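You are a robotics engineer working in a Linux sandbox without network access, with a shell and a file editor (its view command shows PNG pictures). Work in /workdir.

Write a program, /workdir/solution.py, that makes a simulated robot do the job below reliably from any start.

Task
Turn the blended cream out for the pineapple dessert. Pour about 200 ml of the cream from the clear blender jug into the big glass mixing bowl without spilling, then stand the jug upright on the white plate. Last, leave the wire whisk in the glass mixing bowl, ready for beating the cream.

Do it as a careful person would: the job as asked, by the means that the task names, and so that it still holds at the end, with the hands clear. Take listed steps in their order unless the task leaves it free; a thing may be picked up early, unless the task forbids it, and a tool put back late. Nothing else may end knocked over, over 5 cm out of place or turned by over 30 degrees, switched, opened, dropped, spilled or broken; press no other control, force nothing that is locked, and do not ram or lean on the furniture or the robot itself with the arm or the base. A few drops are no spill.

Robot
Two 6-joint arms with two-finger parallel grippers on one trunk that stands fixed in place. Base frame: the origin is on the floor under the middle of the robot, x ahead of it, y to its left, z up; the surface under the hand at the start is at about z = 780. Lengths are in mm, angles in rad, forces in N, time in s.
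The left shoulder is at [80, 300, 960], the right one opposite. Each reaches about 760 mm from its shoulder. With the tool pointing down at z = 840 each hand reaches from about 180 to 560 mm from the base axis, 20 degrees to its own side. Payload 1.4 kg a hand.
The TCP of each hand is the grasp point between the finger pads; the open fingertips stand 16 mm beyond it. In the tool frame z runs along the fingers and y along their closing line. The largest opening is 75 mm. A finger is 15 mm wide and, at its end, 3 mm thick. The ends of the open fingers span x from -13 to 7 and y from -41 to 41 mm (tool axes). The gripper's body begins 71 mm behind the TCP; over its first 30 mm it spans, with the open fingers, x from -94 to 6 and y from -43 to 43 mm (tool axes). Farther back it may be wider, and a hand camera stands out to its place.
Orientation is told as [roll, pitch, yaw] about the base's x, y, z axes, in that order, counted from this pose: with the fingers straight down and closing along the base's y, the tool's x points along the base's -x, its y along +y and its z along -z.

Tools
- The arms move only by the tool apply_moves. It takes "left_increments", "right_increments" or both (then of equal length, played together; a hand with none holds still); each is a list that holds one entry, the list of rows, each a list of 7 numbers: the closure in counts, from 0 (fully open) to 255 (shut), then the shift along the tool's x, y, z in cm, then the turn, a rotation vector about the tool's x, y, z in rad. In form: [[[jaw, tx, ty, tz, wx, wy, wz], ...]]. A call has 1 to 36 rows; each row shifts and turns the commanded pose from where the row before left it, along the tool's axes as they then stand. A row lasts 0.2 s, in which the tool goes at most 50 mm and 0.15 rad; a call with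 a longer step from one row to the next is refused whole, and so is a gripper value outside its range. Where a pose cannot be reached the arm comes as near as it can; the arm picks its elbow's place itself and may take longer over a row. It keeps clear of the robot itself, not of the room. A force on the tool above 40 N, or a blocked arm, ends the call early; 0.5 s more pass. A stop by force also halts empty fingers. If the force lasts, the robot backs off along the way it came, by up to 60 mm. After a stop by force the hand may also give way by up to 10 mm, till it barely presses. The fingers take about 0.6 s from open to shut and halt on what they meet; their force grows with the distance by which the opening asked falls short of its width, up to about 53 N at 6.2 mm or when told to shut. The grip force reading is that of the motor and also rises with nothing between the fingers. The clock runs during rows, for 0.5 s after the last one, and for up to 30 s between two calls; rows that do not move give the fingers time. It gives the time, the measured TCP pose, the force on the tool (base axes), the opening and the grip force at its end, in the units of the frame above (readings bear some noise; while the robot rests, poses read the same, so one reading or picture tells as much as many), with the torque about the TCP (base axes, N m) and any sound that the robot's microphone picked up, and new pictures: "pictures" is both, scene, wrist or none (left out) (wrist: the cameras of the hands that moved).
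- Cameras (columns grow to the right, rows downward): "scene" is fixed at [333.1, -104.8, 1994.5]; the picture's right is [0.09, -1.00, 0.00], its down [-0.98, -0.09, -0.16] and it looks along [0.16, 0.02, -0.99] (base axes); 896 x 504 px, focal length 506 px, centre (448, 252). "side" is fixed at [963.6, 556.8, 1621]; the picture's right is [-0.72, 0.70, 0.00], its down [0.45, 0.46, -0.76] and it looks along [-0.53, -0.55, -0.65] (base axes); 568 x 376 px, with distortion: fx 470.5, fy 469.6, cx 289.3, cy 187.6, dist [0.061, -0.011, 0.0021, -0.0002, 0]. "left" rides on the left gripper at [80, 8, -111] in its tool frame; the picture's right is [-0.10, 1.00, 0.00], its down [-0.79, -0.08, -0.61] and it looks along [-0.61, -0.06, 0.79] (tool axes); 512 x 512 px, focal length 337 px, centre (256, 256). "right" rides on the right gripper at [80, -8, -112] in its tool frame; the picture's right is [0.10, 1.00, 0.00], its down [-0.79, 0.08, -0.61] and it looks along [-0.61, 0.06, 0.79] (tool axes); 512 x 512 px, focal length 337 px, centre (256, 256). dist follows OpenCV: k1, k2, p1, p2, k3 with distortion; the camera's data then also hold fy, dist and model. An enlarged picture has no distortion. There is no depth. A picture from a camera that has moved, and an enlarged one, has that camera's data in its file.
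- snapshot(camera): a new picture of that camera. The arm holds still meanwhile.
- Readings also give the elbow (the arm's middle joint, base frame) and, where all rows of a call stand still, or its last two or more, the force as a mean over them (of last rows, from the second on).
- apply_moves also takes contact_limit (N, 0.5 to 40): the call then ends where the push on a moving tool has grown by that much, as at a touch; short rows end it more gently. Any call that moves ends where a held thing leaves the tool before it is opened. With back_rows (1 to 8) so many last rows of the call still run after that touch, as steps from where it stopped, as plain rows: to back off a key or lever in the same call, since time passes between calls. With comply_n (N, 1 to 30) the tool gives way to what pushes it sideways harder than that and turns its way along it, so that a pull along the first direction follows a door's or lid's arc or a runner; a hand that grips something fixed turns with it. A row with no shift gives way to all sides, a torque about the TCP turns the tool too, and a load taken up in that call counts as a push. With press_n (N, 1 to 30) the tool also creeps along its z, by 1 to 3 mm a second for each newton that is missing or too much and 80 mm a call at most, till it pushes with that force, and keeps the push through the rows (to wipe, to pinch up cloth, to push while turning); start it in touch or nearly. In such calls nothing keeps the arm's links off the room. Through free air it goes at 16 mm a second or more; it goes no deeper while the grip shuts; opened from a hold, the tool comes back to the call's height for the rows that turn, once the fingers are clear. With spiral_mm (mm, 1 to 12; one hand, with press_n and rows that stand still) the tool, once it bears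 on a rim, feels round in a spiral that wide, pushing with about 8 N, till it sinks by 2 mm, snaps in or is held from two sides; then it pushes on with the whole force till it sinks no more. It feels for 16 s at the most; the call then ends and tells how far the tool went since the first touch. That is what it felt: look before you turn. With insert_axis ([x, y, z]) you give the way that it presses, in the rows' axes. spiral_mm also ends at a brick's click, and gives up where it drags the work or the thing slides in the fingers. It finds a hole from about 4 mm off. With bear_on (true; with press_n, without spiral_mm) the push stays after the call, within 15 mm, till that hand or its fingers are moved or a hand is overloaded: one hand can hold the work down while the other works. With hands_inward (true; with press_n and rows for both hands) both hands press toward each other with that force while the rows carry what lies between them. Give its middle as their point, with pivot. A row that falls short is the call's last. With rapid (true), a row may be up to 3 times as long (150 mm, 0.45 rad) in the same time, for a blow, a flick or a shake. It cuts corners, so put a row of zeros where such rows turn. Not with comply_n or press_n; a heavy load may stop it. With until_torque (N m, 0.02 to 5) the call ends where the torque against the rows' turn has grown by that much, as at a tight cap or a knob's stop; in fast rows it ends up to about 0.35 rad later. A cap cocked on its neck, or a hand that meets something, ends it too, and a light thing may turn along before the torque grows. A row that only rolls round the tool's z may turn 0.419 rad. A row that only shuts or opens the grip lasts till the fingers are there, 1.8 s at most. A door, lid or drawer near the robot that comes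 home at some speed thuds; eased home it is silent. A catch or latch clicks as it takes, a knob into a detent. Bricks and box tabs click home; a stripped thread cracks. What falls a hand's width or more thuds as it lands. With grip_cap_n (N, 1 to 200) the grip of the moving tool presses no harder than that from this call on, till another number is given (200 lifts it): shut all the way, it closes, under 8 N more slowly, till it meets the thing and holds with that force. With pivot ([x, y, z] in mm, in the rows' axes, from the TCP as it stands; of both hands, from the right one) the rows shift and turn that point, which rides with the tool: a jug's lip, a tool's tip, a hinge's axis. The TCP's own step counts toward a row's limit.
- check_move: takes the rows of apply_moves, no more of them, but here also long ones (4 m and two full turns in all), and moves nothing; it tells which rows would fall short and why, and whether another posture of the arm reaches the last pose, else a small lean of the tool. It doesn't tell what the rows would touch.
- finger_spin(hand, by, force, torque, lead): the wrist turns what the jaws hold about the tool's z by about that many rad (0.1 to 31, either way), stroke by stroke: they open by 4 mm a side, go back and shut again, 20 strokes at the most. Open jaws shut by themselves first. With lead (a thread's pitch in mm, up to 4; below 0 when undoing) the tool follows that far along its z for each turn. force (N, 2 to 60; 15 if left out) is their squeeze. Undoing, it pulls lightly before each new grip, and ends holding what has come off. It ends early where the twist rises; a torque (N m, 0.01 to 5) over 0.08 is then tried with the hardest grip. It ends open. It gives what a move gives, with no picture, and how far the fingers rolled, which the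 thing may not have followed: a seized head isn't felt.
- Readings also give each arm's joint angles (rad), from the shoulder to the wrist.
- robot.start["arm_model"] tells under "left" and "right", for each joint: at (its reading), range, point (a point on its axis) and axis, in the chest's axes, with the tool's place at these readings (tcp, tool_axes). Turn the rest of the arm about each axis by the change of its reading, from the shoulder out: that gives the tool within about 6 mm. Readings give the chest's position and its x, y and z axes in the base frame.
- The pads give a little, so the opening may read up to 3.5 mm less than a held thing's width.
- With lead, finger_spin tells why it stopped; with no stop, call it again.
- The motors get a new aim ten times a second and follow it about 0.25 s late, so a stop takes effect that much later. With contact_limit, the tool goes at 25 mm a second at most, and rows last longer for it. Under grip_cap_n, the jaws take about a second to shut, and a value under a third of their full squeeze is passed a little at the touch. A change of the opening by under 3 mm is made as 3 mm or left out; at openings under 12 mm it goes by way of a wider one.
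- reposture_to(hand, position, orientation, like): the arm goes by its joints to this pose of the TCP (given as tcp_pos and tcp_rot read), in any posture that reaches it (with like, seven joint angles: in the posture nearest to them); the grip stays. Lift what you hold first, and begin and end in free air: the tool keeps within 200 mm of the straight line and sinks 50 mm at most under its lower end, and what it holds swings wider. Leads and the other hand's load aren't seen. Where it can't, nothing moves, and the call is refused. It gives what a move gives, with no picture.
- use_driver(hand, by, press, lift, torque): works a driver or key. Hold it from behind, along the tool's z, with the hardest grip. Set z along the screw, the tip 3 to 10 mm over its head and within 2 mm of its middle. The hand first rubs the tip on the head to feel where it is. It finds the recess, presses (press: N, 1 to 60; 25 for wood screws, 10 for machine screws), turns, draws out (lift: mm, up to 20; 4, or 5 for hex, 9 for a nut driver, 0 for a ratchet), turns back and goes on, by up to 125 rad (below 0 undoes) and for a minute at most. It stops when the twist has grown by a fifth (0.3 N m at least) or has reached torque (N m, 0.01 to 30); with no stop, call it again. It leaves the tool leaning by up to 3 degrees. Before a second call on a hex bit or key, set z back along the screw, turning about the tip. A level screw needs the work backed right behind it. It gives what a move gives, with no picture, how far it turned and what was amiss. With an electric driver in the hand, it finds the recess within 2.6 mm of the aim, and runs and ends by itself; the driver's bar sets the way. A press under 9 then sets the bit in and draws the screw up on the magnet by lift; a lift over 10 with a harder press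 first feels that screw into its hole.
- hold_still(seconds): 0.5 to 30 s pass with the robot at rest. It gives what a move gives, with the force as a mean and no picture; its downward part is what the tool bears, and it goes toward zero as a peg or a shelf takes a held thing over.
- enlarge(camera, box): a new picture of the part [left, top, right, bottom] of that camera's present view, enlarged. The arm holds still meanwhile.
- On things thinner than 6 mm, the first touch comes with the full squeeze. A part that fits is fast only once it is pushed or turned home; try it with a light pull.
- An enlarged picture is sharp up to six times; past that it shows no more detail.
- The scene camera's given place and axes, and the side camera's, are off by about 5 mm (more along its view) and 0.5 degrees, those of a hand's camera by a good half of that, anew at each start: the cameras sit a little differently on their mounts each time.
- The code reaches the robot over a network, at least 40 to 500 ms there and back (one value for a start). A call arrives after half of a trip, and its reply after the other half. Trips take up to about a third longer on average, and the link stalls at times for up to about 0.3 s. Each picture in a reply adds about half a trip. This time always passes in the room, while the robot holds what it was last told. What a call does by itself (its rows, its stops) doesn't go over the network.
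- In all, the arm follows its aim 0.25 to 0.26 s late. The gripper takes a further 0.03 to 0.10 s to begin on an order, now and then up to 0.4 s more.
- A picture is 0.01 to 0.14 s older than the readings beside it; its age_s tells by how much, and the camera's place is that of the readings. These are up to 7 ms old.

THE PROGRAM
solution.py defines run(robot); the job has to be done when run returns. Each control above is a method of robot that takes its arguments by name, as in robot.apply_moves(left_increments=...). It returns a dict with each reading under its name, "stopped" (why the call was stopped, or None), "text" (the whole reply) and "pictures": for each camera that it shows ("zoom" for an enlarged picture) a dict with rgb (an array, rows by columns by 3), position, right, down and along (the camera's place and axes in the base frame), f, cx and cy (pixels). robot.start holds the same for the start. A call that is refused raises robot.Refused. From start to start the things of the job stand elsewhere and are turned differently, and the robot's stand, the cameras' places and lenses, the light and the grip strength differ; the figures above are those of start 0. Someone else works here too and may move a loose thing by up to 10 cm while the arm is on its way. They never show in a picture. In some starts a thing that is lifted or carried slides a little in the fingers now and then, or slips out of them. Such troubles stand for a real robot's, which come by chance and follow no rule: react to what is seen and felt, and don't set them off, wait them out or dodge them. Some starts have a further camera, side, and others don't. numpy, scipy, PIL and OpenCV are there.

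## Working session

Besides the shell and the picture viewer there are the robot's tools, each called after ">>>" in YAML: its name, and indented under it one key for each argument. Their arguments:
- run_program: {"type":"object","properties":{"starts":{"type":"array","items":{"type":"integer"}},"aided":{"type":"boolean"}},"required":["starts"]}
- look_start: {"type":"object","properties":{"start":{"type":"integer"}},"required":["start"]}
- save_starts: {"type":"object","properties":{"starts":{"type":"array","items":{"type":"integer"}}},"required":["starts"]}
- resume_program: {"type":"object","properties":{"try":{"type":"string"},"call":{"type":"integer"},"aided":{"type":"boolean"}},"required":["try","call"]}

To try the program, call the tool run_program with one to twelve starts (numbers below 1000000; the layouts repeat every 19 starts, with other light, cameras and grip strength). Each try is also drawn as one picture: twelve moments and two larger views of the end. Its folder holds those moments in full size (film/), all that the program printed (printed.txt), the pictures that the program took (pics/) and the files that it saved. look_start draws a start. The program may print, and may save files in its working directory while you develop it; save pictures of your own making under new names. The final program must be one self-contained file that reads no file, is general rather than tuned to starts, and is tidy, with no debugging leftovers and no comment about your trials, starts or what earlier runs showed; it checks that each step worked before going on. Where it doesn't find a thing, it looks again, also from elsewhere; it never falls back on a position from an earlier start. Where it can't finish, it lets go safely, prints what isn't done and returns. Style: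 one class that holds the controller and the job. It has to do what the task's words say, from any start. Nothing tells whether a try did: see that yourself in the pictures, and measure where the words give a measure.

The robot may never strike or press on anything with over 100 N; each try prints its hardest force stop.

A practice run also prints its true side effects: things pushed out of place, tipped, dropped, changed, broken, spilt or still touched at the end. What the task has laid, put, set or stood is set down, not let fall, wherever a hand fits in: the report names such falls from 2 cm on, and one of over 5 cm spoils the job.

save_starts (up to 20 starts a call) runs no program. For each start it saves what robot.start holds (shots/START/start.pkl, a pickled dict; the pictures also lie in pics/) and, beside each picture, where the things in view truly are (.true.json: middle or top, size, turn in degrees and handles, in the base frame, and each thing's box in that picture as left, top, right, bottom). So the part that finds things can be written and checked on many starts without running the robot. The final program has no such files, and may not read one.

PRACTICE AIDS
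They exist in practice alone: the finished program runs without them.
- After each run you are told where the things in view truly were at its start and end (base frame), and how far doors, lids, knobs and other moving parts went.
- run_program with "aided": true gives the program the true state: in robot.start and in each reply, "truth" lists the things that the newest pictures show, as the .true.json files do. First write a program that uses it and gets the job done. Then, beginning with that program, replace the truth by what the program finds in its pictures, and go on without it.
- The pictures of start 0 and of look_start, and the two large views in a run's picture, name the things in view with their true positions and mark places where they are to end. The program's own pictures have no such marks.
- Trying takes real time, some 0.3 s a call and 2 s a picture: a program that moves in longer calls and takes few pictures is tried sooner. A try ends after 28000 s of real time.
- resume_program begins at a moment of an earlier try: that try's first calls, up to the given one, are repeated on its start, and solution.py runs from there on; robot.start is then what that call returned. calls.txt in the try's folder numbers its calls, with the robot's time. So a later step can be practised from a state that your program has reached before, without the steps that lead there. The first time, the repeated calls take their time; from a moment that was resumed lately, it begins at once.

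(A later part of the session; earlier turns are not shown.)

```bash
cd /workdir; tail -30 runs/038_start46/log.txt | cut -c1-260; ls runs/038_start46; cat dev/e19.py
```

```text
left_tcp_rot: [0.002, -0.595, -0.003]
left_contact_force: [-0.3, -0.7, 0.2]
left_mean force: [0.14, -0.35, -0.47]
left_torque: [-0.02, -0.04, -0.02]
left_finger_gap: 40.0
left_grasp_force: 0.1
left_joint angles: [0.0, -0.347, 0.0, 1.447, 1.447, 1.571, -0.003]
left_elbow: [-9.9, 300.0, 1207.9]
right_tcp_pos: [586.2, 139.4, 955.8]
right_tcp_rot: [-0.522, -1.342, 1.729]
right_contact_force: [-7.5, -4.0, 1.6]
right_mean force: [-8.31, -4.75, 1.5]
right_torque: [-0.15, -0.24, -0.03]
right_finger_gap: 16.6
right_grasp_force: 57.3
right_joint angles: [0
CHECKPOINT gripped call 41
  !! call 45 stopped: stopped in row 7 (right hand): the arm was blocked; the commanded pose is now the measured one
[45] right at [585. 141. 963.] err [-0. -0.  0.] [ 0.  0. -0.] lag 127 gap 16.6 F [-7.2, -4.6, -3.5]
Traceback (most recent call last):
  File "solution.py", line 1388, in run
    try: f(robot)
         ~^^^^^^^
  File "solution.py", line 1411, in run
    j.move_jug(way[a:b],sh[a:b]*j.weight()); a=b; log('row',b,show(way[b-1]),j.reading[h.arm.name+'_grasp_force']); j.see_held(False)
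    ~~~~~~~~~~^^^^^^^^^^^^^^^^^^^^^^^^^^^^^
  File "solution.py", line 966, in move_jug
    raise RuntimeError("the arm with the jug was stopped")
RuntimeError: the arm with the jug was stopped

calls.txt
ck_gripped.pkl
film
film.png
fits.pkl
log.txt
pics
printed.txt
solution.py
x_0.png
def shots(j,tag):
    h=j.hold; ims=[]
    for cam in ('scene','side'):
        p=j.picture(cam,THINGS['jug'],h.origin,h.R,190)['rgb']; m=(p.shape[1]-p.shape[0])//2; ims.append(cv2.resize(p[:,m:m+p.shape[0]],(512,512)))
    ims.append(j.robot.snapshot(camera=h.arm.name)['pictures'][h.arm.name]['rgb']); cv2.imwrite(f'x_{tag}.png',np.hstack(ims)[...,::-1])
@guarded
def run(robot):
    j=begin(robot); j.survey(); j.volume=j.measure_standing(); goal=j.fetch_jug(j.pouring_goal); h=j.hold
    log('q',h.arm.aim.round(3)*100,j.reading[h.arm.name+'_joint angles'],j.reading['text'][:600])
    checkpoint(j,'gripped'); shots(j,'0')
    way=j.route(h.arm,h.grip,h.pose,goal); way=np.vstack([[h.pose]*3,way]); sh=np.r_[.3,.6,.85,np.ones(len(way)-3)]
    a=0
    for b in (6,9,12,14,17,22,len(way)):
        j.move_jug(way[a:b],sh[a:b]*j.weight()); a=b; log('row',b,show(way[b-1]),j.reading[h.arm.name+'_grasp_force']); j.see_held(False)
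        if b in(9,14): shots(j,str(b))
```

```bash
cd /workdir/dev; cat sol.py
```

```text
"""Pour 200 ml of cream from the blender jug into the glass bowl, stand the jug on the plate
and leave the whisk in the bowl.

Things are found by laying their outlines over the camera pictures. The arms are steered in joint
space, with the sag of their soft joints under the jug's weight added to every command.
Lengths are in mm, angles in rad, forces in N, volumes in ml.
"""
from contextlib import suppress
from functools import partial
from itertools import product
from types import SimpleNamespace

import cv2
import numpy as np
from scipy.ndimage import maximum_filter1d, uniform_filter1d
from scipy.spatial.transform import Rotation

TABLE = 780.0
PORTION = 200.0
UP = np.array([0.0, 0.0, 1.0])

# ---------------------------------------------------------------- arms

SIDES = {"left": 1, "right": -1}
POINTING_DOWN = np.diag([-1.0, 1.0, -1.0])
LOWER = np.array([-2.583, -1.536, 0.36, -1.536, -1.536, -2.059])
UPPER = np.array([2.583, 2.059, 3.054, 1.536, 1.536, 2.059])
UPPER_ARM, FOREARM, ELBOW_BEND, WRIST, HAND_Z, HAND_X = 264.0, 252.2, 0.2402, 74.0, 166.3, 44.0
STIFFNESS = np.array([80.0, 80.0, 80.0, 10.0, 10.0, 10.0])  # N m per rad
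MAX_SAG = 70.0  # a call that ends with the tool much farther from its command counts as blocked
MAX_SLACK = 0.14
PARKED = np.array([0.0, -0.35, 1.45, 1.45, 0.0, 0.0])
RAISED = np.array([0.0, -0.4, 1.5, 0.5, 0.0, 0.0])
OPEN, AJAR, SHUT = 0, 120, 255


def turn(vector):
    return Rotation.from_rotvec(vector).as_matrix()


def turn_vector(R):
    return Rotation.from_matrix(R).as_rotvec()


def heading(yaw, tilt=0.0):
    """Axes turned about the vertical by yaw, with their x then dipped by tilt."""
    return turn(np.multiply.outer(yaw, UP)) @ turn(np.multiply.outer(tilt, [0.0, 1.0, 0.0]))


def yaw_of(R):
    return np.arctan2(-R[0, 1], R[1, 1])


def tilt_of(R):
    return np.arctan2(-R[2, 0], R[2, 2])


def wrap(angle):
    return (angle + np.pi) % (2 * np.pi) - np.pi


def ease(n):
    t = np.arange(1, n + 1) / n
    return t * t * (3 - 2 * t)


def forward(side, q):
    """Joint angles (..., 6) -> TCP, tool axes, a point on each joint and each joint's axis."""
    q1, q2, q3, q4, q5, q6 = np.moveaxis(np.asarray(q, float)[..., None], -2, 0)
    out = np.concatenate([np.cos(q1), np.sin(q1), 0 * q1], -1)
    across = np.cross(UP, out)

    def link(angle):
        return np.sin(angle) * out + np.cos(angle) * UP

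    base = np.array([60.0, 300.0 * side, 960.0]) + 0 * out
    shoulder = base + 20 * out
    elbow = shoulder + UPPER_ARM * link(q2)
    wrist = elbow + FOREARM * link(q2 + q3 - ELBOW_BEND)
    pitch = q2 + q3 + q4
    hand = wrist + WRIST * link(pitch)
    under = link(pitch + np.pi / 2)
    z = link(pitch) * np.cos(q5) + across * np.sin(q5)
    x = under * np.cos(q6) + np.cross(z, under) * np.sin(q6)
    return (hand + HAND_Z * z + HAND_X * x, np.stack([x, np.cross(z, x), z], -1),
            np.stack([base, shoulder, elbow, wrist, hand, hand], -2),
            np.stack([UP + 0 * out, across, across, across, -under, z], -2))


def inverse(side, p, R):
    """TCP and tool axes -> joint angles and how far they are from a limit or from full stretch."""
    x, z = R[..., :, 0], R[..., :, 2]
    hand = p - HAND_Z * z - HAND_X * x - [60.0, 300.0 * side, 960.0]
    q1 = np.arctan2(hand[..., 1], hand[..., 0])
    out = np.stack([np.cos(q1), np.sin(q1), 0 * q1], -1)
    q5 = np.arcsin(np.clip((z * np.cross(UP, out)).sum(-1), -1, 1))
    pitch = wrap(np.arctan2((z * out).sum(-1), z[..., 2]) - np.pi / 2) + np.pi / 2
    under = np.cos(pitch)[..., None] * out - np.sin(pitch)[..., None] * UP
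    q6 = np.arctan2((np.cross(under, x) * z).sum(-1), (under * x).sum(-1))
    reach = np.hypot(hand[..., 0], hand[..., 1]) - 20 - WRIST * np.sin(pitch)
    height = hand[..., 2] - WRIST * np.cos(pitch)
    span = np.hypot(reach, height)
    cosine = (span ** 2 - UPPER_ARM ** 2 - FOREARM ** 2) / (2 * UPPER_ARM * FOREARM)
    bend = np.arccos(np.clip(cosine, -1, 0.98))
    q2 = np.arctan2(reach, height) - np.arctan2(FOREARM * np.sin(bend), UPPER_ARM + FOREARM * np.cos(bend))
    q3 = bend + ELBOW_BEND
    q = np.stack([q1, q2, q3, pitch - q2 - q3, q5, q6], -1)
    return q, np.minimum(np.minimum(q - LOWER, UPPER - q).min(-1), (UPPER_ARM + FOREARM + 7 - span) / 120)


def counter_sag(side, q, weight, centre):
    """Joint angles to command so that the arm stands at q with a weight at centre (tool axes)."""
    p, R, points, axes = forward(side, q)
    lever = ((p + R @ centre)[..., None, :] - points) / 1000
    return q + np.cross(axes, lever)[..., 2] * np.asarray(weight)[..., None] / STIFFNESS


def hand_balls(side):
    """Balls (x, y, z, radius in tool axes) that enclose a hand and its camera."""
    pairs = [(-3, 22, 8, 9), (-10, 25, -12, 16), (-20, 29, -38, 22), (-22, 34, -58, 22), (-66, 34, -58, 22),
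             (-20, 30, -85, 28), (-68, 30, -85, 28)]
    return np.array([(x, s * y, z, r) for x, y, z, r in pairs for s in (1, -1)]
                    + [(-44, 0, -125, 36), (-44, 0, -166, 45), (-95, 0, -166, 35), (80, 8 * side, -114, 15),
                       (40, 0, -120, 14)], float)


def place(points, origin, R):
    return origin[..., None, :] + points[:, :3] @ np.swapaxes(R, -1, -2)


def gaps(centres, radii, posts):
    """Sideways and upward gaps between balls and upright cylinders (x, y, radius, top)."""
    aside = np.hypot(centres[..., None, 0] - posts[:, 0], centres[..., None, 1] - posts[:, 1]) - posts[:, 2]
    return aside - radii[:, None], centres[..., None, 2] - posts[:, 3] - radii[:, None]


def arm_balls(side, q, carried=np.zeros((0, 4))):
    """Centres and radii of balls that enclose an arm, its hand and what that carries."""
    p, R, points, _ = forward(side, q)
    balls = np.vstack([hand_balls(side), carried])
    t = np.linspace(0.25, 1, 4)[:, None]
    links = [points[..., k, None, :] * (1 - t) + points[..., k + 1, None, :] * t for k in (1, 2)]
    return np.concatenate([place(balls, p, R)] + links, -2), np.r_[balls[:, 3], np.full(8, 42.0)]


def clearance(side, q, posts, carried=np.zeros((0, 4))):
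    """Least gap between the cylinders and the arm with the balls that it carries."""
    return np.maximum(*gaps(*arm_balls(side, q, carried), posts)).min((-1, -2))


# ---------------------------------------------------------------- pictures

BLUE, EDGE, PALE, WIRE = range(4)  # a blue line, any edge, an edge from warm to pale, a thin line
DIRECTIONS = 12


def project(picture, points):
    """Column, row and pixels per mm of points in a picture."""
    d = points - picture["position"]
    z = np.maximum(d @ picture["along"], 1.0)
    x, y = d @ picture["right"] / z, d @ picture["down"] / z
    if picture.get("dist") is not None:
        k1, k2, p1, p2, k3 = picture["dist"]
        r2 = np.minimum(x * x + y * y, 1.5)
        gain = 1 + r2 * (k1 + r2 * (k2 + r2 * k3))
        x, y = (x * gain + 2 * p1 * x * y + p2 * (r2 + 2 * x * x), y * gain + p1 * (r2 + 2 * y * y) + 2 * p2 * x * y)
    f = picture["f"]
    return picture["cx"] + f * x - 0.5, picture["cy"] + picture.get("fy", f) * y - 0.5, f / z


def in_sight(picture, points, centres, radii):
    """Which of the points lie within a picture and behind none of the balls."""
    u, v, scale = project(picture, points)
    ball_u, ball_v, ball_scale = (a[..., None, :] for a in project(picture, centres))
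    covered = np.hypot(u[..., None] - ball_u, v[..., None] - ball_v) < radii * ball_scale
    rows, columns = picture["rgb"].shape[:2]
    return (u > 0) & (u < columns) & (v > 0) & (v < rows) & ~(covered & (ball_scale > scale[..., None])).any(-1)


def blur(image, width):
    return cv2.GaussianBlur(image, (0, 0), float(width))


def slopes(image):
    return cv2.Sobel(image, -1, 1, 0, scale=1 / 8), cv2.Sobel(image, -1, 0, 1, scale=1 / 8)


def curvatures(image):
    dx, dy = slopes(image)
    return np.stack([*slopes(dx), slopes(dy)[1]], -1)


def line_maps(picture, near, outline):
    """How much each pixel looks like a piece of the outline, in percent.

    The indices are coarse to fine, kind of line, its direction, row and column."""
    scale = min(float(project(picture, near)[2]), 2.5)
    light = np.log(picture["rgb"].astype(np.float32) + 15)
    tint = light[..., 2] - light[..., 0]
    thickness = max(0.7, 1.1 * scale)
    grey, hue = slopes(blur(light.mean(-1), 0.7)), slopes(blur(tint, 1.0))
    blue, thin = curvatures(blur(tint, thickness)), curvatures(blur(light.mean(-1), 0.7 * thickness))
    steep = np.hypot(*slopes(blur(light.mean(-1), 1.5 * thickness)))
    maps = np.zeros((3, 4, DIRECTIONS, tint.shape[0] + 2, tint.shape[1] + 2), np.int8)
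    for k in range(DIRECTIONS):
        c, s = float(np.cos(np.pi * k / DIRECTIONS)), float(np.sin(np.pi * k / DIRECTIONS))
        across, along = (np.array(w, np.float32) for w in ([c * c, 2 * c * s, s * s], [s * s, -2 * c * s, c * c]))
        warming = c * hue[0] + s * hue[1]
        for kind in np.unique(outline[:, 8]).astype(int):
            if kind == BLUE:
                ridge = np.maximum(-(blue @ across) - np.abs(blue @ along), 0) * (thickness ** 2 + 1)
                sign = ridge / (ridge + 0.04)
            elif kind == EDGE:
                edge = np.maximum(np.hypot(c * grey[0] + s * grey[1], 2 * warming)
                                  - 2 * np.hypot(c * grey[1] - s * grey[0], 2 * (c * hue[1] - s * hue[0])), 0)
                sign = edge / (edge + 0.03)
            elif kind == PALE:
                sign = np.tanh(warming / 0.04)
            else:
                wire = np.maximum((np.abs(thin @ across) - 2 * np.abs(thin @ along)) * (thickness + 0.5)
                                  - 1.3 * steep, 0)
                sign = wire / (wire + 0.02)
            clutter = 0.7 * cv2.blur(cv2.blur(sign, (21, 21)), (21, 21))
            for level, width in enumerate((max(2.0, 3.0 * scale), max(1.2, 1.3 * scale), 0.6)):
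                maps[level, kind, k, 1:-1, 1:-1] = np.rint(100 * (blur(sign, width) - clutter)).clip(-127, 127)
    return maps


def stroke(points, kind, weight, aside=0.0):
    """Outline rows for a polyline; aside shifts it sideways in the picture, as the flank of a tube."""
    n = len(points) - 1
    aside = np.broadcast_to(aside, n + 1)
    return np.c_[points[:-1], points[1:], aside[:-1], aside[1:], np.full(n, kind), np.full(n, weight / n)]


def flanks(points, radius, weight):
    return np.vstack([stroke(points, EDGE, weight / 2, s * np.asarray(radius)) for s in (1, -1)])


def circle(radius, height, n=48):
    a = np.linspace(0, 2 * np.pi, n + 1)
    radius = radius / np.cos(np.pi / n)
    return np.c_[radius * np.cos(a), radius * np.sin(a), height + 0 * a]


def divide(corners, n):
    corners = np.array(corners, float)
    way = np.r_[0, np.cumsum(np.linalg.norm(np.diff(corners, axis=0), axis=1))]
    return np.stack([np.interp(np.linspace(0, way[-1], n + 1), way, c) for c in corners.T], 1)


def trace(picture, outline, origins, axes):
    """Column, row and normal direction of each piece of an outline, for many poses."""
    u0, v0, scale = project(picture, place(outline, origins, axes))
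    u1, v1, _ = project(picture, place(outline[:, 3:], origins, axes))
    du, dv = u1 - u0, v1 - v0
    scale = scale / (np.hypot(du, dv) + 1e-6)
    aside, flare = scale * (outline[:, 6] + outline[:, 7]) / 2, scale * (outline[:, 7] - outline[:, 6])
    return (u0 + u1) / 2 - dv * aside, (v0 + v1) / 2 + du * aside, np.arctan2(dv * flare - du, dv + du * flare)


def match(picture, maps, outline, origins, axes):
    """How well the outline lies on the picture in each of the poses."""
    u, v, normal = trace(picture, outline, origins, axes)
    k = np.rint(normal * (DIRECTIONS / np.pi)).astype(int)
    kind = outline[:, 8].astype(int)
    row, column = (np.clip(a + 1.5, 0, n - 1).astype(int) for a, n in zip((v, u), maps.shape[2:]))
    found = maps[kind, k % DIRECTIONS, row, column]
    return np.where((kind == PALE) & (k % (2 * DIRECTIONS) >= DIRECTIONS), -found, found) @ outline[:, 9] / 100


def fit(picture, outline, origin, R, spread, rng, tries=6000, keep=3, pivot=None):
    """The pose near the given one in which the outline matches best.

    spread holds the doubt in x, y, z and in the turns about them; a wide one is searched evenly.
    The turns go round the outline's middle, but those about x and y round pivot if one is given."""
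    maps, spread = picture["maps"], np.array(spread, float)
    middle = origin + R @ np.average(outline[:, :3], 0, np.abs(outline[:, 9]))
    pivot = middle if pivot is None else pivot
    wide = spread > [45, 45, 45, 1.5, 1.5, 1.5]

    def poses(x):
        x = x * spread
        tilts = turn(x[:, 3:] * [1, 1, 0])
        turns = tilts @ turn(x[:, 3:] * UP)
        return pivot + x[:, :3] + tilts @ (middle - pivot) + turns @ (origin - middle), turns @ R

    def value(x, level):
        return match(picture, maps[level], outline, *poses(x)) - 0.002 * (x * x) @ ~wide

    seeds = np.where(wide, rng.uniform(-1, 1, (tries, 6)), rng.normal(size=(tries, 6)))
    promise = np.concatenate([value(x, 0) for x in np.array_split(seeds, tries // 500)])
    tipping = 10 / (83 + np.linalg.norm(middle - pivot))
    step = np.minimum(1, np.array([10, 10, 10, tipping, tipping, 0.12]) / spread)
    results = []
    for _ in range(keep):
        x, cover = seeds[promise.argmax()], np.diag(step ** 2)
        promise[np.linalg.norm((seeds - x) / step, axis=1) < 3] = -np.inf
        for level in [0] * 6 + [1] * 7 + [2] * 7:
            trials = x + rng.normal(size=(200, 6)) @ np.linalg.cholesky(cover + 1e-10 * np.eye(6)).T
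            best = trials[np.argsort(-value(trials, level))[:18]]
            cover = 0.35 * cover + 0.78 * (best - x).T @ (best - x) / len(best)
            x = best.mean(0)
        results.append((value(x[None], 2)[0], x))
    score, x = max(results, key=lambda result: result[0])
    origins, axes = poses(x[None])
    return SimpleNamespace(origin=origins[0], R=axes[0], score=score, picture=picture)


# ---------------------------------------------------------------- the things, each in its own axes

# Jug: origin under its middle, x toward the spout. Whisk: origin at its middle, x toward the wires.
HANDLE = [(-72, 0, 203), (-101, 0, 201), (-108.5, 0, 196), (-113, 0, 187), (-110, 0, 111), (-93.5, 0, 75),
          (-60, 0, 68.5)]
LIP = np.array([83.0, 0.0, 220.0])
JUG_CENTRE = np.array([-8.0, 0.0, 85.0])
JUG_WEIGHT = 5.8
JUG_FLOOR, JUG_BORE, JUG_TAPER, SPOUT_ROOT = 18.0, 46.0, 0.113, 188.0
JUG_BALLS = np.vstack([np.c_[circle(r - 8, h, 12)[1:], np.full(12, 8.0)]
                       for r, h in ((47, 8), (54, 60), (61, 115), (67, 170), (74, 213))]
                      + [np.c_[divide(HANDLE, 7), np.full(8, 9.0)], [(76, 0, 213, 8)]])
BOWL_RADIUS, BOWL_HEIGHT = 116.0, 101.0
PLATE_FLOOR = 7.0
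WHISK_HEIGHT, WHISK_SLOPE = 19.7, -0.073
WHISK_BALLS = np.array([(-130, 0, 0, 14), (-95, 0, 0, 14), (-60, 0, 0, 14), (-25, 0, 0, 14), (10, 0, 0, 14),
                        (45, 0, 0, 20), (82, 0, 0, 28), (117, 0, 0, 28)], float)


def jug_outline(band, brim, handle):
    """The blue band under the rim, the rim and the handle count by these weights."""
    rim = circle(73.8 + 9 * np.exp(-(wrap(np.linspace(0, 2 * np.pi, 65)) / 0.22) ** 2), 220, 64)
    return np.vstack([stroke(circle(69.8, 202.5), BLUE, band), stroke(rim, BLUE, brim), stroke(rim, EDGE, 0.1),
                      stroke(circle(47, 17.5, 32), EDGE, 0.08), stroke(circle(46.5, -3.5, 32), EDGE, 0.08),
                      flanks(divide(HANDLE, 24), 8.1, handle),
                      flanks(divide([(0, 0, 21), (0, 0, 195)], 10), np.linspace(50, 69.5, 11), 0.07)])


def bowl_outline():
    axis = divide([(0, 0, 10), (0, 0, 90)], 12)
    rings = ((115.3, 99, 64, 0.15), (47.5, 3, 32, 0.12), (65, 6, 32, 0.15))
    return np.vstack([stroke(circle(r, h, n), EDGE, weight) for r, h, n, weight in rings]
                     + [flanks(circle(117, 100, 64), 2.4, 0.43),
                        flanks(axis, np.interp(axis[:, 2], [10, 37, 63, 90], [68.5, 92.6, 105.2, 112.3]), 0.15)])


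def plate_outline():
    return np.vstack([stroke(circle(99.9, 19, 64), kind, 0.5) for kind in (EDGE, PALE)])


def steel_outline(weight):
    """The whisk's handle: pale steel whose flanks mirror the table."""
    axis = divide([(-131, 0, 0), (-24, 0, 0)], 14)
    return np.vstack([flanks(axis, 10, 0.43 * weight), stroke(axis, PALE, 0.28 * weight, 8),
                      stroke(axis[::-1], PALE, 0.28 * weight, 8)])


def whisk_outline():
    x = np.array([-14, 15, 40, 60, 78, 92, 104, 115, 124, 131, 137])
    r = np.array([4.5, 9.5, 15.7, 21, 24.7, 26, 25.2, 22.3, 18, 12, 3])
    wires = [stroke(np.c_[x, r * np.cos(a), r * np.sin(a)], WIRE, 0.15) for a in np.arange(10) * np.pi / 5]
    ends = [stroke(circle(9, end, 8)[:, [2, 0, 1]], EDGE, 0.03) for end in (-133, -21)]
    bare = [flanks(divide([(a, 0, 0), (b, 0, 0)], 4), aside, -0.08) for a, b, aside in
            ((-200, -155, 10), (-200, -155, 20), (-110, -10, 26), (160, 205, 10), (160, 205, 24))]
    return np.vstack(wires + ends + bare + [steel_outline(0.3)])


def handle_outline():
    """What a hand's camera sees of the whisk from close by."""
    return np.vstack([steel_outline(0.7), stroke(divide([(-136, 7, 0), (-136, -7, 0)], 4), PALE, 0.15),
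                      stroke(circle(9.5, -25, 12)[3:10, ::-1] * [1, 1, -1], EDGE, 0.06),
                      flanks(divide([(-16, 0, 0), (25, 0, 0)], 5), np.linspace(4.5, 12, 6), 0.1),
                      flanks(divide([(-175, 0, 0), (-145, 0, 0)], 4), 9, -0.1)])


# middle, size: what an enlarged picture has to show; sure: the least match that counts as seen;
# rise: the doubt in height; spin: the doubt in yaw; region: x, y and how far round that to search.
THINGS = {
    "jug": SimpleNamespace(outline=jug_outline(0.35, 0.17, 0.19), middle=[-10, 0, 115], size=170, sure=0.25,
                           rise=6, spin=np.pi, region=(620, 20, 220, 280)),
    "bowl": SimpleNamespace(outline=bowl_outline(), middle=[0, 0, 55], size=150, sure=0.16,
                            rise=4, spin=0.001, region=(590, -260, 200, 280)),
    "plate": SimpleNamespace(outline=plate_outline(), middle=[0, 0, 15], size=135, sure=0.33,
                             rise=6, spin=0.001, region=(540, 280, 210, 260)),
    "whisk": SimpleNamespace(outline=whisk_outline(), middle=[0, 0, 0], size=190, sure=0.23,
                             rise=1, spin=np.pi, region=(460, -20, 150, 260)),
    "near jug": SimpleNamespace(outline=jug_outline(0.3, 0.3, 0.4), middle=[-10, 0, 115], sure=0.18),
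    "near whisk": SimpleNamespace(outline=handle_outline(), middle=[-80, 0, 0], sure=0.29),
}


def jug_radius(level):
    return JUG_BORE + JUG_TAPER * (level - JUG_FLOOR)


def jug_volume(level):
    return np.pi / (3000 * JUG_TAPER) * (jug_radius(level) ** 3 - JUG_BORE ** 3)


def cream_heights(up, level, share, angle):
    """How far along the jug's axis a level surface lies, at a share of the bore and an angle round it."""
    slope = share * (up[0] * np.cos(angle) + up[1] * np.sin(angle))
    return (level - jug_radius(0) * slope) / (up[2] + JUG_TAPER * slope)


def cream_volume(up, level):
    """Volume under a surface at this level above the jug's origin; up is the vertical in the jug's axes."""
    heights = cream_heights(up, level, np.sqrt((np.arange(40)[:, None] + 0.5) / 40), np.arange(72) * np.pi / 36)
    return jug_volume(np.maximum(heights, JUG_FLOOR)).mean()


def cream_outline(up, level):
    angles = np.linspace(-np.pi, np.pi, 241)
    heights = cream_heights(up, level, 1.0, angles)
    shore = np.c_[jug_radius(heights) * np.cos(angles), jug_radius(heights) * np.sin(angles), heights]
    shore = shore[heights > JUG_FLOOR]
    return stroke(divide(np.vstack([shore, shore[:1]]), 120), EDGE, 1.0)


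def lip_of(pose):
    """Where the lip is for a pose (x, y, z, yaw, tilt) of the jug."""
    return pose[:3] + heading(*pose[3:]) @ LIP


def volume_kept(tilt):
    """How much cream stays behind the spout at this tilt."""
    up = heading(0.0, tilt)[2]
    return cream_volume(up, up @ [jug_radius(SPOUT_ROOT), 0, SPOUT_ROOT])


def tilt_to_keep(volume):
    tilts = np.radians(np.arange(83, 50, -0.5))
    return np.interp(volume, [volume_kept(tilt) for tilt in tilts], tilts)


def grip_on_jug(way, point, width, slant, pitch, past, top, around=0.0, liking=1.0):
    """A grip, in the jug's axes, for fingers that come along its wall and close across it.

    Its approach lists how far before and above the grip the hand halts on its way there."""
    R = heading(0.0, -slant) @ heading(way * np.pi / 2, pitch - np.pi / 2) @ POINTING_DOWN
    return SimpleNamespace(thing="jug", point=heading(around) @ (point + past * R[:, 2]), axes=heading(around) @ R,
                           approach=((85, top), (85, min(top, 50)), (62, min(top, 24)), (42, 10), (0, 0)),
                           width=width, liking=liking)


def grip_on_whisk(flip, lean, roll):
    """A grip from above on the whisk's handle, with the fingertips just on the table."""
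    R = turn([roll, 0, 0]) @ heading(0.0, lean - WHISK_SLOPE) @ heading(flip) @ POINTING_DOWN
    return SimpleNamespace(thing="whisk", point=np.array([-97.0, 0, 0]) - (2 + 6 * abs(lean)) * R[:, 2], axes=R,
                           approach=((110, 30), (100, 0), (50, 0), (22, 0), (0, 0)),
                           liking=1 - 0.5 * abs(lean) - abs(roll))


WHISK_GRIPS = [grip_on_whisk(flip, lean, roll) for roll in (0.0, 0.25, -0.25)
               for flip, leans in ((0.0, (0, 0.3, -0.3, -0.55)), (np.pi, (0, 0.3, -0.3, 0.55))) for lean in leans]
# One finger goes through the jug's handle; where that is out of reach, the jug is first moved by its rim.
HANDLE_GRIPS = [grip_on_jug(way, (-111, 0, 148), 15.5, 0.0, 0.09, 12, 190) for way in (1, -1)]
STEEP_GRIPS = [grip_on_jug(way, (-111, 0, 148), 15.5, 0.0, 0.27, 12, 170, liking=0.4) for way in (1, -1)]
RIM_GRIPS = [grip_on_jug(way, (-71, 0, 212), 8.0, JUG_TAPER, 0.5, 8, 45, np.radians(around))
             for way in (1, -1) for around in (*range(45, 155, 15), *range(-45, -155, -15))]
HOVER = 30.0
INSET = 16.0
REST_TILT = 1.0  # at this tilt the jug's lip is over the bowl and no cream runs yet
```

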